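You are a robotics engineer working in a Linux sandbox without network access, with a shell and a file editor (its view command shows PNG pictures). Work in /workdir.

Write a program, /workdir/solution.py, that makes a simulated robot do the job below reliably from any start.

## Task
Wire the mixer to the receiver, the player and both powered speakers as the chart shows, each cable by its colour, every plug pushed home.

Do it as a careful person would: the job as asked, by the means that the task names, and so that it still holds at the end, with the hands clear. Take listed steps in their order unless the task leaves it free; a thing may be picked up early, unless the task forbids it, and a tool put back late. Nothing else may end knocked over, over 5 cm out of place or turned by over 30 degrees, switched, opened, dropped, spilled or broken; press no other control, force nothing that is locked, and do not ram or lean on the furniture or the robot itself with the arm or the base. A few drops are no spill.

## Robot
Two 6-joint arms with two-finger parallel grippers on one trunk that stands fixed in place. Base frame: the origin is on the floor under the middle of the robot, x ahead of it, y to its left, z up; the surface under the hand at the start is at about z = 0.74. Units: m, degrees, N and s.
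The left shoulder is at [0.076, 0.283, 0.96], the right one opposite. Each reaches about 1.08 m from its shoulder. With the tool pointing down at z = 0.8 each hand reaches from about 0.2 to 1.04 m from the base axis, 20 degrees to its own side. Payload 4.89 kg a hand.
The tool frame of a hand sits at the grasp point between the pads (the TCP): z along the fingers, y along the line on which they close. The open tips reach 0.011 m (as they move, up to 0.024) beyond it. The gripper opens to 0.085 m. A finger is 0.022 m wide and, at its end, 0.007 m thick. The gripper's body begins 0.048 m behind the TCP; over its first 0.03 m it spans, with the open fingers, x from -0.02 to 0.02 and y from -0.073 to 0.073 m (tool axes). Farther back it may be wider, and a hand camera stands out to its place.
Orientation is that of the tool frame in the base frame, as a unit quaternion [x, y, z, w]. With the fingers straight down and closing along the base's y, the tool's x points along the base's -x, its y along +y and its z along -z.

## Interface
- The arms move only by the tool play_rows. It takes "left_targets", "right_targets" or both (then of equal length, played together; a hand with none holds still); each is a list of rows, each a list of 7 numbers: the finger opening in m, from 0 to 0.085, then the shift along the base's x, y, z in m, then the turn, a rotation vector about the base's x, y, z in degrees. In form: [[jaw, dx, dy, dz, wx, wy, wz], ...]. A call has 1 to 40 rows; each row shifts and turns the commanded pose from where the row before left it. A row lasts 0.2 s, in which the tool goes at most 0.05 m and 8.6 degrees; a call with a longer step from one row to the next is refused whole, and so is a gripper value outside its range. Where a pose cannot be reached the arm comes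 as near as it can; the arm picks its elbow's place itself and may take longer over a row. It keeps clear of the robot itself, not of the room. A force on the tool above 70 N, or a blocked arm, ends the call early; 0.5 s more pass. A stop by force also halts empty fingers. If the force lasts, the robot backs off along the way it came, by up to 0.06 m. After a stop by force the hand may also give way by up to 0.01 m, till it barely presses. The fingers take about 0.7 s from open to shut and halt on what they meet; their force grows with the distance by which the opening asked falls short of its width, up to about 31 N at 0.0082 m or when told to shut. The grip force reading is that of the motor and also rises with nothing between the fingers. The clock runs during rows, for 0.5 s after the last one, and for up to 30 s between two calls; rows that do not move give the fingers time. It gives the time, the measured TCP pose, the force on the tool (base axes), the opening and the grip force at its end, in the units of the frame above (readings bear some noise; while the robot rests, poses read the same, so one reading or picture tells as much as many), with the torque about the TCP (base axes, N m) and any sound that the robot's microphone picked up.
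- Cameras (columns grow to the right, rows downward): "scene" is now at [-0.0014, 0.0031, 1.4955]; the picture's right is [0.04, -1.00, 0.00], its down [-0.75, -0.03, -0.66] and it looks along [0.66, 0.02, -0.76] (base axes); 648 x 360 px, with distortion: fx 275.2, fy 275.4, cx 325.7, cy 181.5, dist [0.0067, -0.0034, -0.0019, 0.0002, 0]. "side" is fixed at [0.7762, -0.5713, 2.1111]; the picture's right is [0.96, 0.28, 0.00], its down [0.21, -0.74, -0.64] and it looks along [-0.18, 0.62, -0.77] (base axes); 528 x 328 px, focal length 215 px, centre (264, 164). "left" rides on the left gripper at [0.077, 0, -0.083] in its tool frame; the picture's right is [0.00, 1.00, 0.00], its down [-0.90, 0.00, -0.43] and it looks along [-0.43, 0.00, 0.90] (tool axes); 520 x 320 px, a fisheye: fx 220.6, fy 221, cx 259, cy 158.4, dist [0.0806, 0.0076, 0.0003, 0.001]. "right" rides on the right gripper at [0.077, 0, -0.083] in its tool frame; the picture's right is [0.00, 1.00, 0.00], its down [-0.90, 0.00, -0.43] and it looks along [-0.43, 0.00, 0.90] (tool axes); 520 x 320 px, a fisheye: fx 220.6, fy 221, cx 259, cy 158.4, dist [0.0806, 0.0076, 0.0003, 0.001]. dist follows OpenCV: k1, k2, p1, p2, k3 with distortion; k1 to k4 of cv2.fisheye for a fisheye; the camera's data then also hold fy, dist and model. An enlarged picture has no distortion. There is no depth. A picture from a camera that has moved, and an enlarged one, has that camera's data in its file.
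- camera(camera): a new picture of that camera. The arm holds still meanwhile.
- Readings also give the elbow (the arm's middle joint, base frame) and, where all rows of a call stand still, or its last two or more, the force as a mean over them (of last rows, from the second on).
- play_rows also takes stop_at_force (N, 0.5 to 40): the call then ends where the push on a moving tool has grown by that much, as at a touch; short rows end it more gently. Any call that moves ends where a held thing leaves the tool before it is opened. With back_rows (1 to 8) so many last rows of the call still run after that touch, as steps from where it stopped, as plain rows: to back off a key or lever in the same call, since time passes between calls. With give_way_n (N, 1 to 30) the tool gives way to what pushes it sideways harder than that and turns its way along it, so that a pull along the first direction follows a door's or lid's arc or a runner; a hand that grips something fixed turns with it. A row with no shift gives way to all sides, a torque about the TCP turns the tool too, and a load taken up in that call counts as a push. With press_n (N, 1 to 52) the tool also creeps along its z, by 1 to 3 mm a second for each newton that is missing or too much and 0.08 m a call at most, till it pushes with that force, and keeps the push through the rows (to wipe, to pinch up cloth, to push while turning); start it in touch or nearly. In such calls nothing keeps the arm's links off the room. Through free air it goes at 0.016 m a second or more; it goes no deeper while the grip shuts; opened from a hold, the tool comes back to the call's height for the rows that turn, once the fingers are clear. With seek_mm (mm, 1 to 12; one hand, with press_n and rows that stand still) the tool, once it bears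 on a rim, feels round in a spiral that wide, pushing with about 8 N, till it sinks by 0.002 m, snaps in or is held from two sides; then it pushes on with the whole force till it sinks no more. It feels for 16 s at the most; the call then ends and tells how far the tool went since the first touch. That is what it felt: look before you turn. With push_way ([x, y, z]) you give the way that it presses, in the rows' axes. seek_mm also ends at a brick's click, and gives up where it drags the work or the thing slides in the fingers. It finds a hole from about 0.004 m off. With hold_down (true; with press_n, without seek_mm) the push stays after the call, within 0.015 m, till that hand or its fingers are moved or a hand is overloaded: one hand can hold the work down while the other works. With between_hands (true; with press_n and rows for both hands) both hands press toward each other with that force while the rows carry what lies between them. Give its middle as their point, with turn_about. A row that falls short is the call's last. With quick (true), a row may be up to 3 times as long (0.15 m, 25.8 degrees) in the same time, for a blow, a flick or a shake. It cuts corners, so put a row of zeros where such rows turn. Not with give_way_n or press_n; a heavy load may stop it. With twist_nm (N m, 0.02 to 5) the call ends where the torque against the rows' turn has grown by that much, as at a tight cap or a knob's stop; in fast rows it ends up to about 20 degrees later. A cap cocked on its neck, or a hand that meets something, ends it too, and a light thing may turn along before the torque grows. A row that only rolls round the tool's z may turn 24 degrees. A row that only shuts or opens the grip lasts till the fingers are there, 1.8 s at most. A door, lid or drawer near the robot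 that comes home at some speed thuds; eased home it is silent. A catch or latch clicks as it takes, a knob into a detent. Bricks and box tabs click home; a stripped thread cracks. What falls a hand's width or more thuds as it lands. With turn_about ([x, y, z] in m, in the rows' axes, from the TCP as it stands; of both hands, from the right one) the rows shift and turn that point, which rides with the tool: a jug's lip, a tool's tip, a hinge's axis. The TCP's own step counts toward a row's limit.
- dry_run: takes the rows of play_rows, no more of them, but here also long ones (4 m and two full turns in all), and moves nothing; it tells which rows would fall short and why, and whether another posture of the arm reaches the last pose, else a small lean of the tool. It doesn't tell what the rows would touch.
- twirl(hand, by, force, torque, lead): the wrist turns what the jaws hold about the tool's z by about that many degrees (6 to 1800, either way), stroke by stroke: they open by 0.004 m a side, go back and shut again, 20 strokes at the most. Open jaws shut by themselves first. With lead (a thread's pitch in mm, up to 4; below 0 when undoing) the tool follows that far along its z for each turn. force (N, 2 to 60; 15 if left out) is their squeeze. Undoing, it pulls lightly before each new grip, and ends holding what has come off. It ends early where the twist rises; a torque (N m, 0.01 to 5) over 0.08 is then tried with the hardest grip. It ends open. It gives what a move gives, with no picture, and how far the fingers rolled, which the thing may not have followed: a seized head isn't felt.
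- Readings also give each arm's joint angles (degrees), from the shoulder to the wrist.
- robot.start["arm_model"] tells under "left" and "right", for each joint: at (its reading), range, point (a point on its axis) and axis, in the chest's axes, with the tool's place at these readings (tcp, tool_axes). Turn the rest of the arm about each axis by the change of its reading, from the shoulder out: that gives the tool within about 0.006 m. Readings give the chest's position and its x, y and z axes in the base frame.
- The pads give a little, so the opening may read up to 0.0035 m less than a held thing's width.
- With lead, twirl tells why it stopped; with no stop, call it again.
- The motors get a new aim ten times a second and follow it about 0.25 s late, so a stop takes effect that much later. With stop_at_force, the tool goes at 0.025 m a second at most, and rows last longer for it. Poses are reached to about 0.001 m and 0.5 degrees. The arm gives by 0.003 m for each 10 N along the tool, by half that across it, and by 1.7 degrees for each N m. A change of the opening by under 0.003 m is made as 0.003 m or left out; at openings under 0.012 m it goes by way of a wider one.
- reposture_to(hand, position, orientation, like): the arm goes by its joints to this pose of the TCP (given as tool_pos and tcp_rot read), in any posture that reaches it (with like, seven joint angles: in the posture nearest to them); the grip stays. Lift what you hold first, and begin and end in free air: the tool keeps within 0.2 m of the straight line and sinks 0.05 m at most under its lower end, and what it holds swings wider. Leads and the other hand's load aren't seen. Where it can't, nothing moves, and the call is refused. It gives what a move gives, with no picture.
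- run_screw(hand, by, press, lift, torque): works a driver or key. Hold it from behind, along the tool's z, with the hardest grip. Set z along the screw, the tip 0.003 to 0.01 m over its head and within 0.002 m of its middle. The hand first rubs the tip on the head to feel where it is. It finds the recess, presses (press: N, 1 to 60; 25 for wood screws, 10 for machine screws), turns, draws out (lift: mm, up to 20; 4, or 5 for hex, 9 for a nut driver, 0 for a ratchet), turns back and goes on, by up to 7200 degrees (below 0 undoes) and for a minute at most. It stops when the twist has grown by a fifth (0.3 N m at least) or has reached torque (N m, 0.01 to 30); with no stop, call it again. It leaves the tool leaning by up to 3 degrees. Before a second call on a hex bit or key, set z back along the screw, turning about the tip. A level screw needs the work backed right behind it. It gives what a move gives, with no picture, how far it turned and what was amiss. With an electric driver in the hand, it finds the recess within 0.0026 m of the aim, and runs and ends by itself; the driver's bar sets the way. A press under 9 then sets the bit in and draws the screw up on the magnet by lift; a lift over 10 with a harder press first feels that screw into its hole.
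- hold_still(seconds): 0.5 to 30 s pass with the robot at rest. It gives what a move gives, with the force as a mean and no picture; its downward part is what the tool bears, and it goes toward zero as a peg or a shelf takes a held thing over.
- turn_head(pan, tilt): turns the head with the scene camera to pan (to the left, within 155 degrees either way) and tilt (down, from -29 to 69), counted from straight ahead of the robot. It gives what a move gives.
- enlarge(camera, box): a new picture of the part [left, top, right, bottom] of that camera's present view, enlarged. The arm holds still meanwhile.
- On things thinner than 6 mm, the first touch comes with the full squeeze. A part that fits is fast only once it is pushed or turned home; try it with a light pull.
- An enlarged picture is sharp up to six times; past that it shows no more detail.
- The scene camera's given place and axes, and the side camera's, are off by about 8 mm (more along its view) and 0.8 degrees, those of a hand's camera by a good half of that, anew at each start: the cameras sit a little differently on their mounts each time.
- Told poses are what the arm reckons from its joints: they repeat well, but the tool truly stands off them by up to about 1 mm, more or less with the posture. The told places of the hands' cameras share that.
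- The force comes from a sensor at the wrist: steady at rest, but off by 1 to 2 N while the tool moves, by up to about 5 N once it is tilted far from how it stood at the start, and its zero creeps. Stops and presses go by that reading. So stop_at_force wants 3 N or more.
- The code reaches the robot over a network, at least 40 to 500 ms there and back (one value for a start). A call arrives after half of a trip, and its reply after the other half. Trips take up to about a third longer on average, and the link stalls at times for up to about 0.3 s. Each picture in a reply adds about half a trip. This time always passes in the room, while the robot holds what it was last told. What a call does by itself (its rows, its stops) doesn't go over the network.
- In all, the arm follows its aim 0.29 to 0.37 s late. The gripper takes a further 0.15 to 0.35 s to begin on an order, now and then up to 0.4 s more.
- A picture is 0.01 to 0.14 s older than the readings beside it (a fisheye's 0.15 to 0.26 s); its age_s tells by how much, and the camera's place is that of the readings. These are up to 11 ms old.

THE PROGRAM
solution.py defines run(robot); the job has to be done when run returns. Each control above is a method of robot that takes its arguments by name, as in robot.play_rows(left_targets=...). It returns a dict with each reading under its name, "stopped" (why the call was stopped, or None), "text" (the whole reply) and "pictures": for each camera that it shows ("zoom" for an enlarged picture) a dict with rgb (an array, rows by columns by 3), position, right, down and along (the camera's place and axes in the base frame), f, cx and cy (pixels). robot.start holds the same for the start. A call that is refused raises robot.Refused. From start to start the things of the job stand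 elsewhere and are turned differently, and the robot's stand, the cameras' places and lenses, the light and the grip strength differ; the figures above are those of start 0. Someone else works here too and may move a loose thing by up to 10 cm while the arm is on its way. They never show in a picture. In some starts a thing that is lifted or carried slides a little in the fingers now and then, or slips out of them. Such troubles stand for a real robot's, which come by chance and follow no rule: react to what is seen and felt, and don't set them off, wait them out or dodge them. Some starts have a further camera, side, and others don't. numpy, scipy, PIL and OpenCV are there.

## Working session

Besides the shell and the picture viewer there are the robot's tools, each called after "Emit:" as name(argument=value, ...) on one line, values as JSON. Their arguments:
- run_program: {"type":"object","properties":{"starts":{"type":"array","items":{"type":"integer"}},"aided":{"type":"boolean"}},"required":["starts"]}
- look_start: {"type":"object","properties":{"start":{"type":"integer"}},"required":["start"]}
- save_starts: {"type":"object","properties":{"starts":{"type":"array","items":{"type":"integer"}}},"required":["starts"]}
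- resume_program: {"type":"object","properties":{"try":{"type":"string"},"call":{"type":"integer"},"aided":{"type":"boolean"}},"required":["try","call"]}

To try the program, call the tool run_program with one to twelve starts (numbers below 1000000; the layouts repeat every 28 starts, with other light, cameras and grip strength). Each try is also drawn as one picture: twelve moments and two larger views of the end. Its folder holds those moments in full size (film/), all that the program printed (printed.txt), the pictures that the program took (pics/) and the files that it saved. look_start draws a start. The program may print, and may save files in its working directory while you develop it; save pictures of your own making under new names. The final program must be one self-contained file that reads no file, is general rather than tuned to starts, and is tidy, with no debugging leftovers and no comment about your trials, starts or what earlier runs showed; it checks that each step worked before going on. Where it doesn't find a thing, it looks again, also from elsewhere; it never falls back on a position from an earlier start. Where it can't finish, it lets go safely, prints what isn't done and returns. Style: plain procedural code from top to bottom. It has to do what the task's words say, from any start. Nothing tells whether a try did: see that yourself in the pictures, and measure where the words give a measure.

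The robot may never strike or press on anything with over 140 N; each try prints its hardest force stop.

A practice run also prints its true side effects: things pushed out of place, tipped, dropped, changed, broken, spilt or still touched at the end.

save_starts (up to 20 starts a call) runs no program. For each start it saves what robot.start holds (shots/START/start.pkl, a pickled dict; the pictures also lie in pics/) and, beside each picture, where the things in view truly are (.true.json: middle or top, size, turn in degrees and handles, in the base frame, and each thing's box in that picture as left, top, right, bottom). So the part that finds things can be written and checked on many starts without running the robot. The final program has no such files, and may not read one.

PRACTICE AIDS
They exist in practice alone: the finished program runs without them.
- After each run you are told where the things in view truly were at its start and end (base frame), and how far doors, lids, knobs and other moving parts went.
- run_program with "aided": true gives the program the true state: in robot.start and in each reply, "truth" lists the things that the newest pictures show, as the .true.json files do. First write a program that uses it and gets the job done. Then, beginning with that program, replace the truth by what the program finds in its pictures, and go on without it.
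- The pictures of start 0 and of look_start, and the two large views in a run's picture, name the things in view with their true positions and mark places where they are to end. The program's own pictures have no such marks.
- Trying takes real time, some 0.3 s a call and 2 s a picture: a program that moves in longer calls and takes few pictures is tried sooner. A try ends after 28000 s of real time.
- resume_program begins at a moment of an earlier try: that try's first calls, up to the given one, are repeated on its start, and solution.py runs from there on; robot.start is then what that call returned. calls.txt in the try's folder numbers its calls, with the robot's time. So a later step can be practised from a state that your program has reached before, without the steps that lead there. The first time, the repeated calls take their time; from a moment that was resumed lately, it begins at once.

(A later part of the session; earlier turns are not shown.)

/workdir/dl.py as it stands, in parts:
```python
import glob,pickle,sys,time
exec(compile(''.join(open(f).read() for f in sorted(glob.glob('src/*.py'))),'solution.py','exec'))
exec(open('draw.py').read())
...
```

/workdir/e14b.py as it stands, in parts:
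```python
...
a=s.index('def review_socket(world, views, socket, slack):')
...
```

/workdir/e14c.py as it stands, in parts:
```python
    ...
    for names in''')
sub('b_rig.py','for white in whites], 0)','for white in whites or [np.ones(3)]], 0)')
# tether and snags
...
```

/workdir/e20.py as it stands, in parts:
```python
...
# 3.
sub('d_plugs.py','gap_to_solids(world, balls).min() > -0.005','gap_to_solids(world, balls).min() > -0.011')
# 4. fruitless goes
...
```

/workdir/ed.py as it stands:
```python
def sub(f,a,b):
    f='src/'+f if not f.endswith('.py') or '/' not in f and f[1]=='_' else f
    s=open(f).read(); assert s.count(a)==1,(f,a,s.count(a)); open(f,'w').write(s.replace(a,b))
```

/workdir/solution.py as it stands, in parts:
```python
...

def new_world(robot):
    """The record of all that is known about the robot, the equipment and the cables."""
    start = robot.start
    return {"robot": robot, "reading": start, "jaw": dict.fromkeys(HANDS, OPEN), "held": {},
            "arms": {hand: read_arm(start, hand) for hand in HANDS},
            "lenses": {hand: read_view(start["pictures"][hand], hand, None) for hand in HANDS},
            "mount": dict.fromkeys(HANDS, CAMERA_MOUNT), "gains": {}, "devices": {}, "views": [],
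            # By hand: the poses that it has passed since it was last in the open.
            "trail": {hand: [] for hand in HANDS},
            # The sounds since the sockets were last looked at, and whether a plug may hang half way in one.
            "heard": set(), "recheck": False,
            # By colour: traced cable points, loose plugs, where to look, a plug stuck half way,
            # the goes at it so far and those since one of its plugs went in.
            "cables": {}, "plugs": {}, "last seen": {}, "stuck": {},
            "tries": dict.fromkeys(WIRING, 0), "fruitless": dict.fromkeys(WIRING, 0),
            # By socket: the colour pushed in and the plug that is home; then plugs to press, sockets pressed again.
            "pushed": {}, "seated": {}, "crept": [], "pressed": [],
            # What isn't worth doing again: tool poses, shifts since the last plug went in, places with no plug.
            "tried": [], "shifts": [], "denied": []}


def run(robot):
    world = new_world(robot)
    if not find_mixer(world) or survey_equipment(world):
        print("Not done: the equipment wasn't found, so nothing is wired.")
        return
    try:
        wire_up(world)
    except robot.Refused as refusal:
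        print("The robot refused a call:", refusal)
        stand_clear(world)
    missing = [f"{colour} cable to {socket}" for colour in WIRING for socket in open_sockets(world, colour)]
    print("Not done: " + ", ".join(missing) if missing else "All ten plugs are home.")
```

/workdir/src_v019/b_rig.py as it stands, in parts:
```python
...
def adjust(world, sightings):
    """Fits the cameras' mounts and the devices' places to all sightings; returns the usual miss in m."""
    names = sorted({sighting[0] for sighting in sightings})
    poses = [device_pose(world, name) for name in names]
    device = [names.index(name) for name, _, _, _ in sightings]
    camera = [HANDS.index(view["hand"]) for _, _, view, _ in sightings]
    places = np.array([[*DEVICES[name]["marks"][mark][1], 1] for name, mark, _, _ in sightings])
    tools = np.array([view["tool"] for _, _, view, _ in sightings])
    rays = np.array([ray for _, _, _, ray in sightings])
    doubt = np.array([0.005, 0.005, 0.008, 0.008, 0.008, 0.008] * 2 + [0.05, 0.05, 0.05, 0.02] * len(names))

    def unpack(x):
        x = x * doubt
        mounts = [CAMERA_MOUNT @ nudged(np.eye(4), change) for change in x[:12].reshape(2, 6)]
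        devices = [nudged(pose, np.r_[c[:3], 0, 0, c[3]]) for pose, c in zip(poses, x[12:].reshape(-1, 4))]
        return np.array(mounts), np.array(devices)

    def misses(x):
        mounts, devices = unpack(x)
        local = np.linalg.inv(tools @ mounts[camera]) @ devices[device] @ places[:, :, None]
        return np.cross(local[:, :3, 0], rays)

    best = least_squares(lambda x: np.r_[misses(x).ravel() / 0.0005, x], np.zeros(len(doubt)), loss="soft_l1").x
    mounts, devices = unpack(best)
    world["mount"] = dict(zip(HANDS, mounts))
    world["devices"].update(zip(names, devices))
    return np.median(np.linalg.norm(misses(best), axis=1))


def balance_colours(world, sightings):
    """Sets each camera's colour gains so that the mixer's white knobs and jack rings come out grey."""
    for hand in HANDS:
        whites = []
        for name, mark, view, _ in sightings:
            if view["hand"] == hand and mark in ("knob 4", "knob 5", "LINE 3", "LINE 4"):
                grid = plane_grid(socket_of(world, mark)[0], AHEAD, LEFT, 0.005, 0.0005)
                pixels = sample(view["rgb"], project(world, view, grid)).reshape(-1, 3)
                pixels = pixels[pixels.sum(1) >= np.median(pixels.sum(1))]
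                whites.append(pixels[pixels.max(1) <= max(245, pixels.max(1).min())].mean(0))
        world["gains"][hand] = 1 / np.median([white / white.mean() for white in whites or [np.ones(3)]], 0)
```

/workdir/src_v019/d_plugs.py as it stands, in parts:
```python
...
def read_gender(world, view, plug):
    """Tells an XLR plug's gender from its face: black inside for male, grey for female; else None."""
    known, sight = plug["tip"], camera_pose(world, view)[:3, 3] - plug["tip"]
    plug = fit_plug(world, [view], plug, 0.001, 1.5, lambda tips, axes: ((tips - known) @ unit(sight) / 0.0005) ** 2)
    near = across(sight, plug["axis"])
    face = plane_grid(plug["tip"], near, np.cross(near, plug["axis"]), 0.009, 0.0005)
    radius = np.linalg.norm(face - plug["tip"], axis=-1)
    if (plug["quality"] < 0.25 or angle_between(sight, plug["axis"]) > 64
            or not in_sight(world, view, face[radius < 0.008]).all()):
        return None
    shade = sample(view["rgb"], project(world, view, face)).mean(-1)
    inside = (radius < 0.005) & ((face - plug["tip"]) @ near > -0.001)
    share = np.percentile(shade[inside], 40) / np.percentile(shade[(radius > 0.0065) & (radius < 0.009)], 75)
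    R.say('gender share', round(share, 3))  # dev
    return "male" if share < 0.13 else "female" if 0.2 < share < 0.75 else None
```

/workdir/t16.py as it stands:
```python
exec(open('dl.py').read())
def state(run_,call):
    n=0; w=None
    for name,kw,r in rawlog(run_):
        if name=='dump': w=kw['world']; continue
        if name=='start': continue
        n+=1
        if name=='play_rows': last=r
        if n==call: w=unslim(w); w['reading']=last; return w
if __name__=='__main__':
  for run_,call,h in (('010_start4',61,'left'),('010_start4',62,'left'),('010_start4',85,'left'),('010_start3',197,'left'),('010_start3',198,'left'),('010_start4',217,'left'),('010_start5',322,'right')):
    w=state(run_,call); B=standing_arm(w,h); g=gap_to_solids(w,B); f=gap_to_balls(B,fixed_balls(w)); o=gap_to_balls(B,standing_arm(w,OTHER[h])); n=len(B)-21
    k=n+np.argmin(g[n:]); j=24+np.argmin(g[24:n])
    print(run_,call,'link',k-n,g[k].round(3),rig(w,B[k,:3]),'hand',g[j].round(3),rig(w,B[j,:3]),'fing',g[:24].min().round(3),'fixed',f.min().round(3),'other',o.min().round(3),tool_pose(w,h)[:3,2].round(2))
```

View /workdir/v/charts.png

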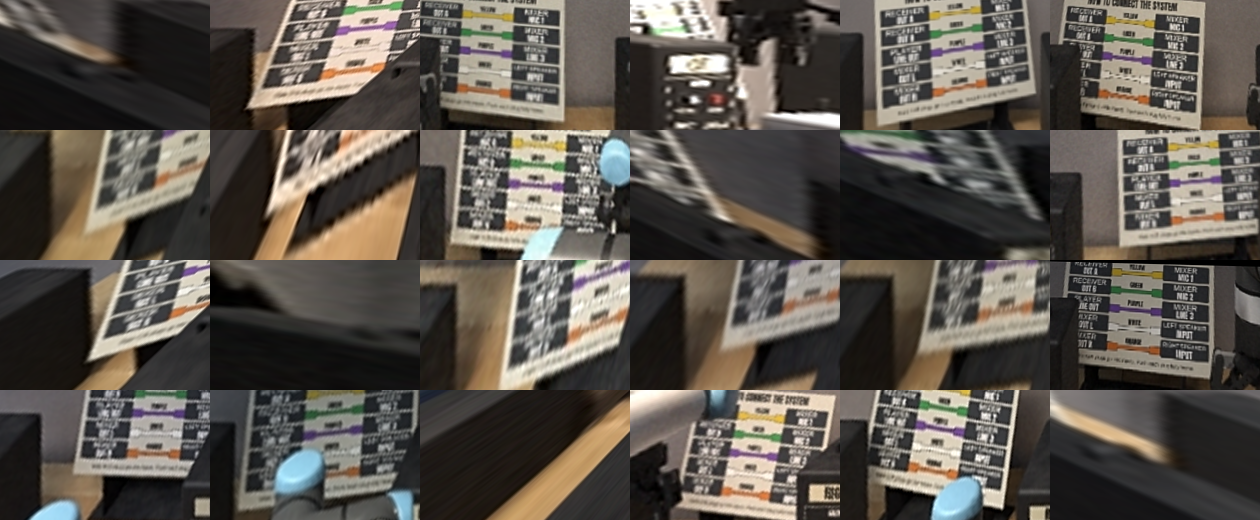

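```bash
cd /workdir && grep -n "MISHAPS" src/*.py && cat > final.sh <<'EOF'
cd /workdir && cat src/*.py | grep -v '# dev$' > solution.py && python3 - <<'PY'
import ast,re,builtins,collections
s=open('solution.py').read(); t=ast.parse(s)
print(len(s.splitlines()),'lines; long:',[i+1 for i,l in enumerate(s.splitlines()) if len(l)>120],'leftovers:',re.findall(r'\bR\.\w+|\brig\(|pickle|\bopen\(|truth|# dev',s))
loads=collections.Counter(n.id for n in ast.walk(t) if isinstance(n,ast.Name) and isinstance(n.ctx,ast.Load))
top=set()
for n in t.body:
    if isinstance(n,ast.FunctionDef): top.add(n.name)
    elif isinstance(n,(ast.Import,ast.ImportFrom)): top|={a.asname or a.name for a in n.names}
    elif isinstance(n,ast.Assign): top|={x.id for g in n.targets for x in ast.walk(g) if isinstance(x,ast.Name)}
print('unused globals',[n for n in top if not loads[n]])
for f in t.body:
    if isinstance(f,ast.FunctionDef):
        st={n.id for n in ast.walk(f) if isinstance(n,ast.Name) and isinstance(n.ctx,ast.Store)}|{a.arg for a in ast.walk(f) if isinstance(a,ast.arg)}|{n.name for n in ast.walk(f) if isinstance(n,ast.FunctionDef) and n is not f}|{n.name for n in ast.walk(f) if isinstance(n,ast.ExceptHandler)}
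        ld={n.id for n in ast.walk(f) if isinstance(n,ast.Name) and isinstance(n.ctx,ast.Load)}
        if st-ld-{'_'}: print(f.name,'unused',st-ld-{'_'})
        if ld-st-top-set(dir(builtins)): print(f.name,'UNDEFINED',ld-st-top-set(dir(builtins)))
keys=set(re.findall(r'world\[["\']([a-z ]+)["\']\]',s)); nw=s[s.index('def new_world'):s.index('def run(')]
print('keys missing',[k for k in keys if '"%s"'%k not in nw])
PY
EOF
sh final.sh; sed -i 's/^R.limit=700/R.limit=330/' fake.py; (timeout 280 python3 fake.py 2>&1 | cut -c1-140 | grep -v -E "doubt|review|face|direct" | tail -14)
```

```text
src/e_move.py:8:MISHAPS = {"thud": "something fell", "pop": "a plug came out again", "left the tool": "something slipped from the grip"}
src/e_move.py:24:    for sign, mishap in MISHAPS.items():
2016 lines; long: [] leftovers: []
unused globals ['run']
balance_colours unused {'name'}
read_gender unused {'axes'}
keys missing []
GO purple LINE3 L 3.1 46 [-0.095  0.194 -0.042] [-0.2 -1.   0. ] [-0.12 -0.68 -0.72] 0.027
[63 31] brought LINE 3 0.6 [ 0.72  0.   -0.69]
[76 32] SEATED LINE 3
GO purple LINEOUT L 7.6 56 [-0.055  0.187 -0.042] [-0.2 -1.   0. ] [-0.1  -0.55 -0.83] 0.027
[164 62] brought LINE OUT 3.9 [ 0.56  0.   -0.83]
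[177 63] SEATED LINE OUT
[224 83] no route left 0
ASIDE green OUTB+MIC2 L 10.7 90 [ 0.12   0.116 -0.04 ] [-0.5 -0.9  0. ] [-0. -0. -1.] 0.032
[291 88] laid [-0.005  0.396 -0.037] [-0.5  -0.87  0.  ] True
GO green OUTB+MIC2 L 13.6 66 [ 0.12   0.115 -0.04 ] [-0.5 -0.9  0. ] [ 0.01 -0.47 -0.88] 0.025
[381 115] laid [ 0.005  0.212 -0.037] [-0.17 -0.98  0.  ] True
[467 147] lies loose
```

```bash
cd /workdir && python3 - <<'EOF'
from ed import sub
sub('b_rig.py','''        for name, mark, view, _ in sightings:
            if view["hand"] == hand and mark in''','''        for _, mark, view, _ in sightings:
            if view["hand"] == hand and mark in''')
sub('d_plugs.py','lambda tips, axes: ((tips','lambda tips, _: ((tips')
sub('b_rig.py','''    """Fits the cameras' mounts and the devices' places to all sightings; returns the usual miss in m."""''','''    """Fits the cameras' mounts and the devices' places to all sightings."""''')
sub('b_rig.py','''    return np.median(np.linalg.norm(misses(best), axis=1))
''','')
EOF
grep -n "adjust(" src/*.py; sh final.sh && cp -r src src_v020 && cp solution.py final_v020.py && python3 -c "import solution"
```

```text
src/b_rig.py:146:def adjust(world, sightings):
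src/e_move.py:369:                adjust(world, sightings)
2015 lines; long: [] leftovers: []
unused globals ['run']
keys missing []
```

Emit:
run_program(starts=[96,97,98,99,100,101,102,103,104,105,106,107])

```text
start 96: the program ran to its end; ended at 5355 s after 1420 calls; force stops 0; side effects: none; picture: runs/020_start96/film.png
truly, at the start (base frame, m): white cable middle [0.731, -0.412, 0.745]; white female plug middle [0.731, -0.246, 0.749], turned -6.0 degrees; white male plug middle [0.773, -0.258, 0.749], turned -10.0 degrees; orange cable middle [0.815, -0.399, 0.745]; orange female plug middle [0.885, -0.275, 0.749], turned 143.0 degrees; orange male plug middle [0.92, -0.299, 0.749], turned 141.0 degrees; yellow cable middle [0.775, 0.273, 0.745]; yellow female plug middle [0.759, 0.146, 0.75], turned 168.0 degrees; yellow male plug middle [0.802, 0.147, 0.75], turned -140.0 degrees; green cable middle [0.815, 0.138, 0.743]; green female plug middle [0.815, 0.01, 0.749], turned 54.0 degrees; green male plug middle [0.857, 0.017, 0.749], turned 153.0 degrees; purple cable middle [0.673, 0.303, 0.743]; purple jack plug middle [0.627, 0.174, 0.747], turned 7.0 degrees; purple jack plug middle [0.668, 0.166, 0.747], turned 154.0 degrees; demo mixer right output middle [0.727, -0.17, 0.78], slid to -0.0 (shut 0.0, open 0.0)
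truly, at the end (base frame, m): white cable middle [0.794, 0.017, 0.853]; white female plug middle [0.728, -0.129, 0.801], turned 32.0 degrees; white male plug middle [0.915, 0.253, 0.845], turned 96.0 degrees; orange cable middle [0.743, -0.208, 0.816]; orange female plug middle [0.729, -0.17, 0.8], turned -120.0 degrees; orange male plug middle [0.733, -0.274, 0.75], turned -47.0 degrees; yellow cable middle [0.718, -0.041, 0.821]; yellow female plug middle [0.861, -0.024, 0.799], turned -88.0 degrees; yellow male plug middle [0.728, 0.03, 0.8], turned 1.0 degrees; green cable middle [0.771, 0.016, 0.822]; green female plug middle [0.861, -0.073, 0.799], turned -91.0 degrees; green male plug middle [0.727, -0.009, 0.801], turned 168.0 degrees; purple cable middle [0.735, -0.153, 0.839]; purple jack plug middle [0.727, -0.05, 0.791], turned -177.0 degrees; purple jack plug middle [0.87, -0.153, 0.852], turned 90.0 degrees
truly, parts that move: demo mixer right output slides from 0 (shut) to 0 (open) mm: -0 at the start, -0 to -0 on the way, -0 at the end; right demo speaker input slides from 0 (shut) to 0 (open) mm: 0 at the start, 0 to 0 on the way, -0 at the end; right demo speaker link output slides from 0 (shut) to 0 (open) mm: 0 at the start, 0 to 0 on the way, 0 at the end; demo mixer left output slides from 0 (shut) to 0 (open) mm: -0 at the start, -0 to -0 on the way, -0 at the end; demo mixer channel two socket slides from 0 (shut) to 0 (open) mm: -0 at the start, -0 to -0 on the way, -0 at the end; left demo speaker link output slides from 0 (shut) to 0 (open) mm: 0 at the start, 0 to 0 on the way, 0 at the end; left demo speaker input slides from 0 (shut) to 0 (open) mm: 0 at the start, 0 to 0 on the way, 0 at the end; receiver output b slides from 0 (shut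) to 0 (open) mm: 0 at the start, 0 to 0 on the way, -0 at the end
At about 633 s something fell.
At about 1702 s something slipped from the grip.
Not done: orange cable to right INPUT

start 97: the program ran to its end; ended at 1613 s after 399 calls; force stops 0; side effects: none; picture: runs/020_start97/film.png
truly, at the start (base frame, m): white cable middle [0.583, -0.287, 0.743]; white female plug middle [0.538, -0.13, 0.749], turned -178.0 degrees; white male plug middle [0.579, -0.124, 0.749], turned 16.0 degrees; orange cable middle [0.763, -0.212, 0.743]; orange female plug middle [0.717, -0.076, 0.749], turned -174.0 degrees; orange male plug middle [0.758, -0.069, 0.749], turned 21.0 degrees; yellow cable middle [0.65, 0.431, 0.743]; yellow female plug middle [0.656, 0.302, 0.749], turned 123.0 degrees; yellow male plug middle [0.696, 0.312, 0.749], turned 178.0 degrees; green cable middle [0.798, 0.305, 0.743]; green female plug middle [0.842, 0.203, 0.749], turned 26.0 degrees; purple cable middle [0.574, 0.428, 0.743]; purple jack plug middle [0.548, 0.293, 0.747], turned 14.0 degrees; purple jack plug middle [0.59, 0.291, 0.747], turned 158.0 degrees; demo mixer right output middle [0.627, -0.02, 0.78], slid to -0.0 (shut 0.0, open 0.0); demo mixer left output middle [0.627, 0.02, 0.78], slid to -0.0 (shut 0.0, open 0.0)
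truly, at the end (base frame, m): white cable middle [0.724, 0.24, 0.827]; white female plug middle [0.628, 0.022, 0.801], turned 28.0 degrees; white male plug middle [0.816, 0.404, 0.845], turned 131.0 degrees; orange cable middle [0.663, -0.159, 0.805]; orange female plug middle [0.628, -0.021, 0.8], turned 46.0 degrees; orange male plug middle [0.816, -0.245, 0.844], turned -87.0 degrees; yellow cable middle [0.622, 0.108, 0.825]; yellow female plug middle [0.761, 0.126, 0.799], turned -91.0 degrees; yellow male plug middle [0.628, 0.18, 0.8], turned 123.0 degrees; green cable middle [0.642, 0.116, 0.825]; green female plug middle [0.761, 0.077, 0.798], turned 93.0 degrees; green male plug middle [0.627, 0.14, 0.8], turned -135.0 degrees; purple cable middle [0.635, -0.005, 0.821]; purple jack plug middle [0.77, -0.003, 0.852], turned -90.0 degrees; purple jack plug middle [0.627, 0.1, 0.791], turned -178.0 degrees
truly, parts that move: demo mixer right output slides from 0 (shut) to 0 (open) mm: -0 at the start, -0 to -0 on the way, -0 at the end; demo mixer left output slides from 0 (shut) to 0 (open) mm: -0 at the start, -0 to -0 on the way, -0 at the end; demo mixer channel one socket slides from 0 (shut) to 0 (open) mm: -0 at the start, -0 to -0 on the way, -0 at the end; demo mixer channel two socket slides from 0 (shut) to 0 (open) mm: -0 at the start, -0 to -0 on the way, -0 at the end; right demo speaker input slides from 0 (shut) to 0 (open) mm: 0 at the start, 0 to 0 on the way, -0 at the end; right demo speaker link output slides from 0 (shut) to 0 (open) mm: 0 at the start, 0 to 0 on the way, 0 at the end; receiver output b slides from 0 (shut) to 0 (open) mm: 0 at the start, 0 to 0 on the way, 0 at the end; receiver output a slides from 0 (shut) to 0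 (open) mm: 0 at the start, 0 to 0 on the way, 0 at the end
All ten plugs are home.

start 98: the program ran to its end; ended at 2263 s after 577 calls; force stops 0; side effects: none; picture: runs/020_start98/film.png
truly, at the start (base frame, m): white cable middle [0.752, -0.247, 0.743]; white female plug middle [0.683, -0.1, 0.749], turned -169.0 degrees; white male plug middle [0.722, -0.087, 0.749], turned 25.0 degrees; orange cable middle [0.891, -0.231, 0.743]; orange female plug middle [0.834, -0.109, 0.749], turned -155.0 degrees; orange male plug middle [0.869, -0.087, 0.749], turned -180.0 degrees; yellow cable middle [0.854, 0.355, 0.743]; yellow female plug middle [0.823, 0.23, 0.749], turned 28.0 degrees; yellow male plug middle [0.864, 0.227, 0.749], turned 140.0 degrees; green cable middle [0.786, 0.427, 0.743]; green female plug middle [0.768, 0.3, 0.749], turned 46.0 degrees; green male plug middle [0.81, 0.301, 0.749], turned 150.0 degrees; purple cable middle [0.558, 0.47, 0.742]; purple jack plug middle [0.623, 0.349, 0.747], turned -143.0 degrees; purple jack plug middle [0.656, 0.374, 0.747], turned -143.0 degrees; demo mixer right output middle [0.727, 0.03, 0.78], slid to -0.0 (shut 0.0, open 0.0)
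truly, at the end (base frame, m): white cable middle [0.811, 0.259, 0.818]; white female plug middle [0.728, 0.071, 0.8], turned -84.0 degrees; white male plug middle [0.916, 0.455, 0.845], turned 90.0 degrees; orange cable middle [0.769, -0.089, 0.805]; orange female plug middle [0.727, 0.031, 0.8], turned 87.0 degrees; orange male plug middle [0.916, -0.195, 0.845], turned -90.0 degrees; yellow cable middle [0.747, 0.256, 0.852]; yellow female plug middle [0.86, 0.178, 0.798], turned -91.0 degrees; yellow male plug middle [0.728, 0.23, 0.8], turned 66.0 degrees; green cable middle [0.723, 0.109, 0.808]; green female plug middle [0.861, 0.126, 0.799], turned -91.0 degrees; green male plug middle [0.727, 0.19, 0.8], turned -175.0 degrees; purple cable middle [0.703, 0.075, 0.847]; purple jack plug middle [0.727, 0.15, 0.791], turned 175.0 degrees; purple jack plug middle [0.87, 0.047, 0.852], turned 88.0 degrees
truly, parts that move: demo mixer right output slides from 0 (shut) to 0 (open) mm: -0 at the start, -0 to -0 on the way, -0 at the end; demo mixer channel two socket slides from 0 (shut) to 0 (open) mm: -0 at the start, -0 to -0 on the way, -0 at the end; right demo speaker input slides from 0 (shut) to 0 (open) mm: 0 at the start, 0 to 0 on the way, -0 at the end; right demo speaker link output slides from 0 (shut) to 0 (open) mm: 0 at the start, 0 to 0 on the way, 0 at the end; demo mixer left output slides from 0 (shut) to 0 (open) mm: -0 at the start, -0 to -0 on the way, -0 at the end; demo mixer channel one socket slides from 0 (shut) to 0 (open) mm: -0 at the start, -0 to -0 on the way, -0 at the end; receiver output a slides from 0 (shut) to 0 (open) mm: 0 at the start, 0 to 0 on the way, 0 at the end; left demo speaker link output slides from 0 (shut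) to 0 (open) mm: 0 at the start, 0 to 0 on the way, 0 at the end
At about 1078 s a plug came out again.
All ten plugs are home.

start 99: the program ran to its end; ended at 2359 s after 650 calls; force stops 0; side effects: none; picture: runs/020_start99/film.png
truly, at the start (base frame, m): white cable middle [0.644, -0.264, 0.743]; white female plug middle [0.607, -0.106, 0.749], turned 178.0 degrees; white male plug middle [0.648, -0.101, 0.749], turned 13.0 degrees; orange cable middle [0.7, -0.353, 0.744]; orange female plug middle [0.695, -0.236, 0.749], turned -163.0 degrees; orange male plug middle [0.731, -0.214, 0.749], turned 171.0 degrees; yellow cable middle [0.638, 0.189, 0.743]; yellow female plug middle [0.622, 0.061, 0.749], turned 147.0 degrees; yellow male plug middle [0.663, 0.064, 0.749], turned 172.0 degrees; green cable middle [0.581, 0.278, 0.743]; green female plug middle [0.561, 0.151, 0.749], turned 34.0 degrees; green male plug middle [0.602, 0.151, 0.749], turned 172.0 degrees; purple cable middle [0.503, 0.341, 0.743]; purple jack plug middle [0.475, 0.206, 0.747], turned 15.0 degrees; purple jack plug middle [0.517, 0.204, 0.747], turned 162.0 degrees; left demo speaker link output middle [0.736, 0.245, 0.845], slid to 0.0 (shut 0.0, open 0.0)
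truly, at the end (base frame, m): white cable middle [0.541, 0.122, 0.854]; white female plug middle [0.527, -0.079, 0.8], turned -9.0 degrees; white male plug middle [0.716, 0.304, 0.845], turned -88.0 degrees; orange cable middle [0.575, -0.238, 0.798]; orange female plug middle [0.527, -0.121, 0.8], turned 78.0 degrees; orange male plug middle [0.716, -0.345, 0.845], turned -87.0 degrees; yellow cable middle [0.514, 0.084, 0.804]; yellow female plug middle [0.661, 0.027, 0.799], turned -91.0 degrees; yellow male plug middle [0.527, 0.082, 0.8], turned -164.0 degrees; green cable middle [0.565, -0.037, 0.819]; green female plug middle [0.661, -0.023, 0.799], turned -89.0 degrees; green male plug middle [0.526, 0.041, 0.801], turned -171.0 degrees; purple cable middle [0.53, -0.09, 0.83]; purple jack plug middle [0.527, 0.0, 0.791], turned -180.0 degrees; purple jack plug middle [0.67, -0.103, 0.852], turned 90.0 degrees
truly, parts that move: left demo speaker link output slides from 0 (shut) to 0 (open) mm: 0 at the start, 0 to 0 on the way, 0 at the end; right demo speaker input slides from 0 (shut) to 0 (open) mm: 0 at the start, 0 to 0 on the way, -0 at the end; demo mixer right output slides from 0 (shut) to 0 (open) mm: -0 at the start, -0 to -0 on the way, -0 at the end; right demo speaker link output slides from 0 (shut) to 0 (open) mm: 0 at the start, 0 to 0 on the way, 0 at the end; demo mixer left output slides from 0 (shut) to 0 (open) mm: -0 at the start, -0 to -0 on the way, -0 at the end; demo mixer channel two socket slides from 0 (shut) to 0 (open) mm: -0 at the start, -0 to -0 on the way, -0 at the end; left demo speaker input slides from 0 (shut) to 0 (open) mm: 0 at the start, 0 to 0 on the way, 0 at the end; receiver output b slides from 0 (shut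) to 0 (open) mm: 0 at the start, 0 to 0 on the way, -0 at the end
At about 581 s something fell.
All ten plugs are home.

start 100: the program ran to its end; ended at 2147 s after 520 calls; force stops 0; side effects: none; picture: runs/020_start100/film.png
truly, at the start (base frame, m): white cable middle [0.551, -0.263, 0.743]; white female plug middle [0.604, -0.108, 0.749], turned -26.0 degrees; white male plug middle [0.642, -0.127, 0.749], turned -25.0 degrees; orange cable middle [0.781, -0.242, 0.743]; orange female plug middle [0.791, -0.099, 0.749], turned 164.0 degrees; orange male plug middle [0.832, -0.108, 0.749], turned -1.0 degrees; yellow cable middle [0.689, 0.394, 0.745]; yellow female plug middle [0.707, 0.267, 0.749], turned -164.0 degrees; yellow male plug middle [0.746, 0.28, 0.749], turned -165.0 degrees; green cable middle [0.861, 0.333, 0.743]; green female plug middle [0.847, 0.222, 0.749], turned -3.0 degrees; green male plug middle [0.887, 0.207, 0.749], turned 12.0 degrees; purple cable middle [0.63, 0.419, 0.745]; purple jack plug middle [0.562, 0.3, 0.747], turned 157.0 degrees; purple jack plug middle [0.596, 0.287, 0.747], turned 159.0 degrees; demo mixer right output middle [0.677, -0.02, 0.78], slid to -0.0 (shut 0.0, open 0.0)
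truly, at the end (base frame, m): white cable middle [0.741, 0.227, 0.82]; white female plug middle [0.678, 0.021, 0.8], turned 14.0 degrees; white male plug middle [0.866, 0.405, 0.844], turned 89.0 degrees; orange cable middle [0.701, -0.167, 0.82]; orange female plug middle [0.678, -0.02, 0.8], turned -4.0 degrees; orange male plug middle [0.866, -0.245, 0.846], turned -95.0 degrees; yellow cable middle [0.664, 0.146, 0.823]; yellow female plug middle [0.811, 0.127, 0.799], turned 89.0 degrees; yellow male plug middle [0.677, 0.18, 0.8], turned 112.0 degrees; green cable middle [0.673, 0.094, 0.835]; green female plug middle [0.811, 0.077, 0.798], turned 90.0 degrees; green male plug middle [0.677, 0.139, 0.8], turned -146.0 degrees; purple cable middle [0.68, 0.097, 0.83]; purple jack plug middle [0.677, 0.1, 0.791], turned 179.0 degrees; purple jack plug middle [0.82, -0.003, 0.852], turned 90.0 degrees
truly, parts that move: demo mixer right output slides from 0 (shut) to 0 (open) mm: -0 at the start, -0 to -0 on the way, -0 at the end; demo mixer channel one socket slides from 0 (shut) to 0 (open) mm: -0 at the start, -0 to -0 on the way, -0 at the end; right demo speaker input slides from 0 (shut) to 0 (open) mm: 0 at the start, 0 to 0 on the way, -0 at the end; right demo speaker link output slides from 0 (shut) to 0 (open) mm: 0 at the start, 0 to 0 on the way, 0 at the end; demo mixer channel two socket slides from 0 (shut) to 0 (open) mm: -0 at the start, -0 to -0 on the way, -0 at the end; demo mixer left output slides from 0 (shut) to 0 (open) mm: -0 at the start, -0 to -0 on the way, -0 at the end; left demo speaker link output slides from 0 (shut) to 0 (open) mm: 0 at the start, 0 to 0 on the way, 0 at the end; left demo speaker input slides from 0 (shut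) to 0 (open) mm: 0 at the start, 0 to 0 on the way, 0 at the end
At about 397 s something fell.
All ten plugs are home.

start 101: the program ran to its end; ended at 1704 s after 414 calls; force stops 0; side effects: none; picture: runs/020_start101/film.png
truly, at the start (base frame, m): white cable middle [0.633, -0.279, 0.743]; white female plug middle [0.669, -0.146, 0.749], turned 179.0 degrees; white male plug middle [0.71, -0.137, 0.749], turned 113.0 degrees; orange cable middle [0.717, -0.422, 0.743]; orange female plug middle [0.656, -0.292, 0.749], turned -166.0 degrees; orange male plug middle [0.696, -0.28, 0.749], turned 29.0 degrees; yellow cable middle [0.632, 0.289, 0.743]; yellow female plug middle [0.616, 0.162, 0.749], turned 34.0 degrees; yellow male plug middle [0.657, 0.163, 0.749], turned 146.0 degrees; green cable middle [0.72, 0.209, 0.743]; green female plug middle [0.672, 0.089, 0.749], turned 33.0 degrees; green male plug middle [0.713, 0.08, 0.749], turned 136.0 degrees; purple cable middle [0.457, 0.309, 0.743]; purple jack plug middle [0.496, 0.177, 0.747], turned 44.0 degrees; purple jack plug middle [0.534, 0.196, 0.747], turned -169.0 degrees; right demo speaker input middle [0.786, -0.345, 0.845], slid to 0.0 (shut 0.0, open 0.0)
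truly, at the end (base frame, m): white cable middle [0.656, 0.11, 0.842]; white female plug middle [0.578, -0.079, 0.8], turned 58.0 degrees; white male plug middle [0.766, 0.304, 0.845], turned -87.0 degrees; orange cable middle [0.605, -0.264, 0.809]; orange female plug middle [0.578, -0.121, 0.8], turned 14.0 degrees; orange male plug middle [0.766, -0.345, 0.845], turned -87.0 degrees; yellow cable middle [0.568, 0.016, 0.815]; yellow female plug middle [0.711, 0.027, 0.8], turned 90.0 degrees; yellow male plug middle [0.578, 0.08, 0.8], turned -178.0 degrees; green cable middle [0.631, 0.064, 0.803]; green female plug middle [0.711, -0.023, 0.799], turned 90.0 degrees; green male plug middle [0.578, 0.039, 0.801], turned 122.0 degrees; purple cable middle [0.57, -0.094, 0.827]; purple jack plug middle [0.72, -0.103, 0.852], turned -90.0 degrees; purple jack plug middle [0.577, 0.0, 0.791], turned -178.0 degrees
truly, parts that move: right demo speaker input slides from 0 (shut) to 0 (open) mm: 0 at the start, 0 to 0 on the way, -0 at the end; demo mixer right output slides from 0 (shut) to 0 (open) mm: -0 at the start, -0 to -0 on the way, -0 at the end; right demo speaker link output slides from 0 (shut) to 0 (open) mm: 0 at the start, 0 to 0 on the way, 0 at the end; demo mixer left output slides from 0 (shut) to 0 (open) mm: -0 at the start, -0 to -0 on the way, -0 at the end; demo mixer channel two socket slides from 0 (shut) to 0 (open) mm: -0 at the start, -0 to -0 on the way, -0 at the end; left demo speaker link output slides from 0 (shut) to 0 (open) mm: 0 at the start, 0 to 0 on the way, 0 at the end; left demo speaker input slides from 0 (shut) to 0 (open) mm: 0 at the start, 0 to 0 on the way, 0 at the end; receiver output b slides from 0 (shut) to 0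 (open) mm: 0 at the start, 0 to 0 on the way, 0 at the end
All ten plugs are home.

start 102: the program ran to its end; ended at 2117 s after 501 calls; force stops 0; side effects: none; picture: runs/020_start102/film.png
truly, at the start (base frame, m): white cable middle [0.512, -0.324, 0.743]; white female plug middle [0.531, -0.162, 0.749], turned 159.0 degrees; white male plug middle [0.571, -0.172, 0.749], turned -7.0 degrees; orange cable middle [0.74, -0.21, 0.743]; orange female plug middle [0.797, -0.079, 0.749], turned 145.0 degrees; orange male plug middle [0.832, -0.101, 0.749], turned -20.0 degrees; yellow cable middle [0.682, 0.429, 0.743]; yellow female plug middle [0.65, 0.304, 0.749], turned 28.0 degrees; yellow male plug middle [0.692, 0.301, 0.749], turned 140.0 degrees; green cable middle [0.809, 0.347, 0.743]; green female plug middle [0.781, 0.234, 0.749], turned -5.0 degrees; green male plug middle [0.819, 0.216, 0.749], turned 1.0 degrees; purple cable middle [0.571, 0.454, 0.743]; purple jack plug middle [0.561, 0.317, 0.747], turned 23.0 degrees; purple jack plug middle [0.603, 0.321, 0.747], turned 170.0 degrees; demo mixer right output middle [0.627, -0.02, 0.78], slid to -0.0 (shut 0.0, open 0.0)
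truly, at the end (base frame, m): white cable middle [0.64, 0.243, 0.846]; white female plug middle [0.627, 0.022, 0.801], turned -9.0 degrees; white male plug middle [0.816, 0.405, 0.845], turned 90.0 degrees; orange cable middle [0.656, -0.156, 0.806]; orange female plug middle [0.628, -0.02, 0.8], turned -2.0 degrees; orange male plug middle [0.816, -0.245, 0.844], turned 90.0 degrees; yellow cable middle [0.663, 0.1, 0.86]; yellow female plug middle [0.761, 0.127, 0.798], turned 92.0 degrees; yellow male plug middle [0.627, 0.18, 0.801], turned -94.0 degrees; green cable middle [0.611, 0.145, 0.809]; green female plug middle [0.76, 0.079, 0.799], turned 75.0 degrees; green male plug middle [0.626, 0.141, 0.8], turned -171.0 degrees; purple cable middle [0.633, 0.002, 0.827]; purple jack plug middle [0.627, 0.1, 0.791], turned -179.0 degrees; purple jack plug middle [0.77, -0.003, 0.852], turned 90.0 degrees
truly, parts that move: demo mixer right output slides from 0 (shut) to 0 (open) mm: -0 at the start, -0 to -0 on the way, -0 at the end; demo mixer channel one socket slides from 0 (shut) to 0 (open) mm: -0 at the start, -0 to -0 on the way, -0 at the end; right demo speaker input slides from 0 (shut) to 0 (open) mm: 0 at the start, 0 to 0 on the way, -0 at the end; right demo speaker link output slides from 0 (shut) to 0 (open) mm: 0 at the start, 0 to 0 on the way, 0 at the end; demo mixer left output slides from 0 (shut) to 0 (open) mm: -0 at the start, -0 to -0 on the way, -0 at the end; demo mixer channel two socket slides from 0 (shut) to 0 (open) mm: -0 at the start, -0 to -0 on the way, -0 at the end; receiver output a slides from 0 (shut) to 0 (open) mm: 0 at the start, 0 to 0 on the way, 0 at the end; left demo speaker link output slides from 0 (shut)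 to 0 (open) mm: 0 at the start, 0 to 0 on the way, -0 at the end
All ten plugs are home.

start 103: the program ran to its end; ended at 1311 s after 343 calls; force stops 0; side effects: none; picture: runs/020_start103/film.png
truly, at the start (base frame, m): white cable middle [0.558, -0.281, 0.743]; white female plug middle [0.499, -0.129, 0.749], turned -174.0 degrees; white male plug middle [0.539, -0.119, 0.749], turned 22.0 degrees; orange cable middle [0.666, -0.192, 0.743]; orange female plug middle [0.736, -0.067, 0.749], turned 139.0 degrees; orange male plug middle [0.769, -0.092, 0.749], turned -29.0 degrees; yellow cable middle [0.657, 0.416, 0.745]; yellow female plug middle [0.624, 0.298, 0.75], turned -157.0 degrees; yellow male plug middle [0.662, 0.287, 0.749], turned -106.0 degrees; green cable middle [0.751, 0.354, 0.743]; green female plug middle [0.77, 0.226, 0.749], turned 17.0 degrees; green male plug middle [0.807, 0.241, 0.749], turned 179.0 degrees; purple cable middle [0.589, 0.407, 0.743]; purple jack plug middle [0.562, 0.272, 0.747], turned 12.0 degrees; purple jack plug middle [0.603, 0.27, 0.747], turned 177.0 degrees; demo mixer right output middle [0.627, -0.02, 0.78], slid to -0.0 (shut 0.0, open 0.0)
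truly, at the end (base frame, m): white cable middle [0.708, 0.209, 0.827]; white female plug middle [0.627, 0.02, 0.8], turned -15.0 degrees; white male plug middle [0.816, 0.405, 0.845], turned 90.0 degrees; orange cable middle [0.668, -0.151, 0.81]; orange female plug middle [0.628, -0.02, 0.8], turned 74.0 degrees; orange male plug middle [0.816, -0.245, 0.845], turned -89.0 degrees; yellow cable middle [0.61, 0.114, 0.824]; yellow female plug middle [0.761, 0.127, 0.798], turned -90.0 degrees; yellow male plug middle [0.628, 0.18, 0.8], turned 3.0 degrees; green cable middle [0.622, 0.106, 0.816]; green female plug middle [0.761, 0.077, 0.798], turned 93.0 degrees; green male plug middle [0.628, 0.14, 0.8], turned -46.0 degrees; purple cable middle [0.625, 0.037, 0.876]; purple jack plug middle [0.627, 0.1, 0.791], turned 178.0 degrees; purple jack plug middle [0.77, -0.003, 0.852], turned 90.0 degrees
truly, parts that move: demo mixer right output slides from 0 (shut) to 0 (open) mm: -0 at the start, -0 to -0 on the way, -0 at the end; demo mixer channel one socket slides from 0 (shut) to 0 (open) mm: -0 at the start, -0 to -0 on the way, -0 at the end; right demo speaker input slides from 0 (shut) to 0 (open) mm: 0 at the start, 0 to 0 on the way, -0 at the end; right demo speaker link output slides from 0 (shut) to 0 (open) mm: 0 at the start, 0 to 0 on the way, 0 at the end; demo mixer left output slides from 0 (shut) to 0 (open) mm: -0 at the start, -0 to -0 on the way, -0 at the end; demo mixer channel two socket slides from 0 (shut) to 0 (open) mm: -0 at the start, -0 to -0 on the way, -0 at the end; left demo speaker link output slides from 0 (shut) to 0 (open) mm: 0 at the start, 0 to 0 on the way, 0 at the end; left demo speaker input slides from 0 (shut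) to 0 (open) mm: 0 at the start, 0 to 0 on the way, 0 at the end
At about 404 s something fell.
All ten plugs are home.

start 104: the program ran to its end; ended at 1742 s after 417 calls; force stops 0; side effects: none; picture: runs/020_start104/film.png
truly, at the start (base frame, m): white cable middle [0.573, -0.245, 0.743]; white female plug middle [0.553, -0.083, 0.749], turned 173.0 degrees; white male plug middle [0.594, -0.083, 0.749], turned 7.0 degrees; orange cable middle [0.735, -0.22, 0.743]; orange female plug middle [0.71, -0.079, 0.749], turned 178.0 degrees; orange male plug middle [0.752, -0.078, 0.749], turned 13.0 degrees; yellow cable middle [0.682, 0.484, 0.743]; yellow female plug middle [0.664, 0.357, 0.749], turned 33.0 degrees; yellow male plug middle [0.705, 0.358, 0.749], turned 146.0 degrees; green cable middle [0.775, 0.362, 0.743]; green female plug middle [0.709, 0.251, 0.749], turned 24.0 degrees; green male plug middle [0.748, 0.236, 0.749], turned 127.0 degrees; purple cable middle [0.488, 0.474, 0.743]; purple jack plug middle [0.485, 0.336, 0.747], turned 26.0 degrees; purple jack plug middle [0.526, 0.342, 0.747], turned 173.0 degrees; left demo speaker input middle [0.836, 0.455, 0.845], slid to 0.0 (shut 0.0, open 0.0)
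truly, at the end (base frame, m): white cable middle [0.719, 0.289, 0.834]; white female plug middle [0.628, 0.071, 0.8], turned 57.0 degrees; white male plug middle [0.814, 0.456, 0.844], turned -67.0 degrees; orange cable middle [0.657, -0.104, 0.842]; orange female plug middle [0.628, 0.03, 0.8], turned 80.0 degrees; orange male plug middle [0.816, -0.195, 0.845], turned -90.0 degrees; yellow cable middle [0.651, 0.123, 0.818]; yellow female plug middle [0.76, 0.175, 0.799], turned -84.0 degrees; yellow male plug middle [0.627, 0.228, 0.801], turned -178.0 degrees; green cable middle [0.623, 0.15, 0.818]; green female plug middle [0.761, 0.127, 0.798], turned 92.0 degrees; green male plug middle [0.628, 0.19, 0.801], turned -38.0 degrees; purple cable middle [0.613, 0.062, 0.854]; purple jack plug middle [0.627, 0.15, 0.791], turned -176.0 degrees; purple jack plug middle [0.77, 0.047, 0.852], turned 89.0 degrees
truly, parts that move: left demo speaker input slides from 0 (shut) to 0 (open) mm: 0 at the start, 0 to 0 on the way, -0 at the end; demo mixer channel two socket slides from 0 (shut) to 0 (open) mm: -0 at the start, -0 to -0 on the way, -0 at the end; right demo speaker input slides from 0 (shut) to 0 (open) mm: 0 at the start, 0 to 0 on the way, -0 at the end; right demo speaker link output slides from 0 (shut) to 0 (open) mm: 0 at the start, 0 to 0 on the way, 0 at the end; demo mixer left output slides from 0 (shut) to 0 (open) mm: -0 at the start, -0 to -0 on the way, -0 at the end; demo mixer channel one socket slides from 0 (shut) to 0 (open) mm: -0 at the start, -0 to -0 on the way, -0 at the end; receiver output a slides from 0 (shut) to 0 (open) mm: 0 at the start, 0 to 0 on the way, 0 at the end; left demo speaker link output slides from 0 (shut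) to 0 (open) mm: 0 at the start, 0 to 0 on the way, 0 at the end
At about 817 s something slipped from the grip.
At about 1058 s something fell.
All ten plugs are home.

start 105: the program ran to its end; ended at 1969 s after 510 calls; force stops 0; side effects: none; picture: runs/020_start105/film.png
truly, at the start (base frame, m): white cable middle [0.496, -0.358, 0.743]; white female plug middle [0.575, -0.215, 0.749], turned -35.0 degrees; white male plug middle [0.608, -0.24, 0.749], turned -35.0 degrees; orange cable middle [0.793, -0.392, 0.743]; orange female plug middle [0.738, -0.267, 0.749], turned -157.0 degrees; orange male plug middle [0.775, -0.247, 0.749], turned 176.0 degrees; yellow cable middle [0.675, 0.328, 0.745]; yellow female plug middle [0.66, 0.202, 0.749], turned 0.0 degrees; yellow male plug middle [0.701, 0.201, 0.749], turned 4.0 degrees; green cable middle [0.802, 0.254, 0.743]; green female plug middle [0.776, 0.129, 0.749], turned 14.0 degrees; green male plug middle [0.817, 0.126, 0.749], turned 145.0 degrees; purple cable middle [0.603, 0.296, 0.748]; purple jack plug middle [0.532, 0.181, 0.747], turned -24.0 degrees; purple jack plug middle [0.561, 0.165, 0.747], turned -23.0 degrees; demo mixer right output middle [0.627, -0.12, 0.78], slid to -0.0 (shut 0.0, open 0.0)
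truly, at the end (base frame, m): white cable middle [0.7, 0.116, 0.848]; white female plug middle [0.628, -0.079, 0.8], turned 44.0 degrees; white male plug middle [0.816, 0.305, 0.845], turned -86.0 degrees; orange cable middle [0.648, -0.261, 0.814]; orange female plug middle [0.627, -0.121, 0.8], turned -22.0 degrees; orange male plug middle [0.816, -0.345, 0.844], turned -85.0 degrees; yellow cable middle [0.621, 0.039, 0.823]; yellow female plug middle [0.761, 0.028, 0.798], turned 66.0 degrees; yellow male plug middle [0.627, 0.081, 0.8], turned 165.0 degrees; green cable middle [0.64, -0.008, 0.829]; green female plug middle [0.761, -0.023, 0.798], turned 90.0 degrees; green male plug middle [0.627, 0.041, 0.8], turned 128.0 degrees; purple cable middle [0.709, -0.046, 0.809]; purple jack plug middle [0.77, -0.103, 0.852], turned -90.0 degrees; purple jack plug middle [0.627, 0.0, 0.792], turned -153.0 degrees
truly, parts that move: demo mixer right output slides from 0 (shut) to 0 (open) mm: -0 at the start, -0 to -0 on the way, -0 at the end; right demo speaker input slides from 0 (shut) to 0 (open) mm: 0 at the start, 0 to 0 on the way, -0 at the end; right demo speaker link output slides from 0 (shut) to 0 (open) mm: 0 at the start, 0 to 0 on the way, 0 at the end; demo mixer left output slides from 0 (shut) to 0 (open) mm: -0 at the start, -0 to -0 on the way, -0 at the end; demo mixer channel two socket slides from 0 (shut) to 0 (open) mm: -0 at the start, -0 to -0 on the way, -0 at the end; left demo speaker link output slides from 0 (shut) to 0 (open) mm: 0 at the start, 0 to 0 on the way, 0 at the end; left demo speaker input slides from 0 (shut) to 0 (open) mm: 0 at the start, 0 to 0 on the way, 0 at the end; receiver output a slides from 0 (shut) to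 0 (open) mm: 0 at the start, 0 to 0 on the way, 0 at the end
All ten plugs are home.

start 106: the program ran to its end; ended at 1525 s after 375 calls; force stops 0; side effects: none; picture: runs/020_start106/film.png
truly, at the start (base frame, m): white cable middle [0.584, -0.482, 0.744]; white female plug middle [0.585, -0.319, 0.749], turned 173.0 degrees; white male plug middle [0.624, -0.324, 0.749], turned 166.0 degrees; orange cable middle [0.661, -0.383, 0.743]; orange female plug middle [0.695, -0.246, 0.749], turned 164.0 degrees; orange male plug middle [0.733, -0.258, 0.749], turned -6.0 degrees; yellow cable middle [0.694, 0.306, 0.743]; yellow female plug middle [0.655, 0.183, 0.749], turned 24.0 degrees; yellow male plug middle [0.696, 0.177, 0.749], turned 136.0 degrees; green cable middle [0.768, 0.241, 0.743]; green female plug middle [0.762, 0.113, 0.749], turned 52.0 degrees; green male plug middle [0.804, 0.118, 0.749], turned 156.0 degrees; purple cable middle [0.494, 0.256, 0.743]; purple jack plug middle [0.518, 0.12, 0.747], turned 37.0 degrees; purple jack plug middle [0.558, 0.134, 0.747], turned -176.0 degrees; left demo speaker input middle [0.836, 0.255, 0.845], slid to 0.0 (shut 0.0, open 0.0)
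truly, at the end (base frame, m): white cable middle [0.697, 0.072, 0.822]; white female plug middle [0.628, -0.129, 0.8], turned 100.0 degrees; white male plug middle [0.816, 0.255, 0.845], turned -91.0 degrees; orange cable middle [0.653, -0.315, 0.819]; orange female plug middle [0.628, -0.17, 0.8], turned 18.0 degrees; orange male plug middle [0.816, -0.395, 0.846], turned -94.0 degrees; yellow cable middle [0.636, -0.059, 0.827]; yellow female plug middle [0.761, -0.023, 0.798], turned -90.0 degrees; yellow male plug middle [0.628, 0.03, 0.8], turned 162.0 degrees; green cable middle [0.625, -0.034, 0.819]; green female plug middle [0.761, -0.073, 0.798], turned 92.0 degrees; green male plug middle [0.627, -0.01, 0.8], turned -39.0 degrees; purple cable middle [0.619, -0.144, 0.826]; purple jack plug middle [0.77, -0.153, 0.852], turned -90.0 degrees; purple jack plug middle [0.627, -0.05, 0.791], turned 179.0 degrees
truly, parts that move: left demo speaker input slides from 0 (shut) to 0 (open) mm: 0 at the start, 0 to 0 on the way, 0 at the end; demo mixer right output slides from 0 (shut) to 0 (open) mm: -0 at the start, -0 to -0 on the way, -0 at the end; right demo speaker input slides from 0 (shut) to 0 (open) mm: 0 at the start, 0 to 0 on the way, -0 at the end; right demo speaker link output slides from 0 (shut) to 0 (open) mm: 0 at the start, 0 to 0 on the way, 0 at the end; demo mixer left output slides from 0 (shut) to 0 (open) mm: -0 at the start, -0 to -0 on the way, -0 at the end; demo mixer channel two socket slides from 0 (shut) to 0 (open) mm: -0 at the start, -0 to -0 on the way, -0 at the end; left demo speaker link output slides from 0 (shut) to 0 (open) mm: 0 at the start, 0 to 0 on the way, 0 at the end; receiver output b slides from 0 (shut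) to 0 (open) mm: 0 at the start, 0 to 0 on the way, -0 at the end
At about 519 s something fell.
All ten plugs are home.

start 107: the program ran to its end; ended at 2007 s after 492 calls; force stops 0; side effects: none; picture: runs/020_start107/film.png
truly, at the start (base frame, m): white cable middle [0.5, -0.307, 0.743]; white female plug middle [0.517, -0.145, 0.749], turned 160.0 degrees; white male plug middle [0.557, -0.154, 0.749], turned -6.0 degrees; orange cable middle [0.807, -0.294, 0.743]; orange female plug middle [0.783, -0.159, 0.749], turned -170.0 degrees; orange male plug middle [0.825, -0.149, 0.749], turned -180.0 degrees; yellow cable middle [0.704, 0.323, 0.743]; yellow female plug middle [0.658, 0.203, 0.749], turned 21.0 degrees; yellow male plug middle [0.699, 0.195, 0.749], turned 133.0 degrees; green cable middle [0.807, 0.271, 0.743]; green female plug middle [0.814, 0.159, 0.749], turned 10.0 degrees; green male plug middle [0.856, 0.151, 0.749], turned 19.0 degrees; purple cable middle [0.579, 0.389, 0.743]; purple jack plug middle [0.533, 0.259, 0.747], turned 7.0 degrees; purple jack plug middle [0.574, 0.251, 0.747], turned 154.0 degrees; demo mixer right output middle [0.627, -0.07, 0.78], slid to -0.0 (shut 0.0, open 0.0)
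truly, at the end (base frame, m): white cable middle [0.703, 0.157, 0.848]; white female plug middle [0.628, -0.029, 0.8], turned -26.0 degrees; white male plug middle [0.816, 0.354, 0.844], turned 93.0 degrees; orange cable middle [0.658, -0.203, 0.807]; orange female plug middle [0.627, -0.07, 0.8], turned 18.0 degrees; orange male plug middle [0.816, -0.295, 0.845], turned -87.0 degrees; yellow cable middle [0.728, 0.11, 0.827]; yellow female plug middle [0.761, 0.077, 0.799], turned 91.0 degrees; yellow male plug middle [0.627, 0.13, 0.8], turned -42.0 degrees; green cable middle [0.73, 0.077, 0.845]; green female plug middle [0.761, 0.028, 0.798], turned 89.0 degrees; green male plug middle [0.627, 0.09, 0.8], turned 119.0 degrees; purple cable middle [0.622, -0.011, 0.867]; purple jack plug middle [0.627, 0.05, 0.791], turned -176.0 degrees; purple jack plug middle [0.77, -0.053, 0.852], turned 90.0 degrees
truly, parts that move: demo mixer right output slides from 0 (shut) to 0 (open) mm: -0 at the start, -0 to -0 on the way, -0 at the end; demo mixer channel one socket slides from 0 (shut) to 0 (open) mm: -0 at the start, -0 to -0 on the way, -0 at the end; right demo speaker input slides from 0 (shut) to 0 (open) mm: 0 at the start, 0 to 0 on the way, -0 at the end; right demo speaker link output slides from 0 (shut) to 0 (open) mm: 0 at the start, 0 to 0 on the way, 0 at the end; demo mixer left output slides from 0 (shut) to 0 (open) mm: -0 at the start, -0 to -0 on the way, -0 at the end; demo mixer channel two socket slides from 0 (shut) to 0 (open) mm: -0 at the start, -0 to -0 on the way, -0 at the end; left demo speaker link output slides from 0 (shut) to 0 (open) mm: 0 at the start, 0 to 0 on the way, 0 at the end; left demo speaker input slides from 0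 (shut) to 0 (open) mm: 0 at the start, 0 to 0 on the way, -0 at the end
All ten plugs are home.
```

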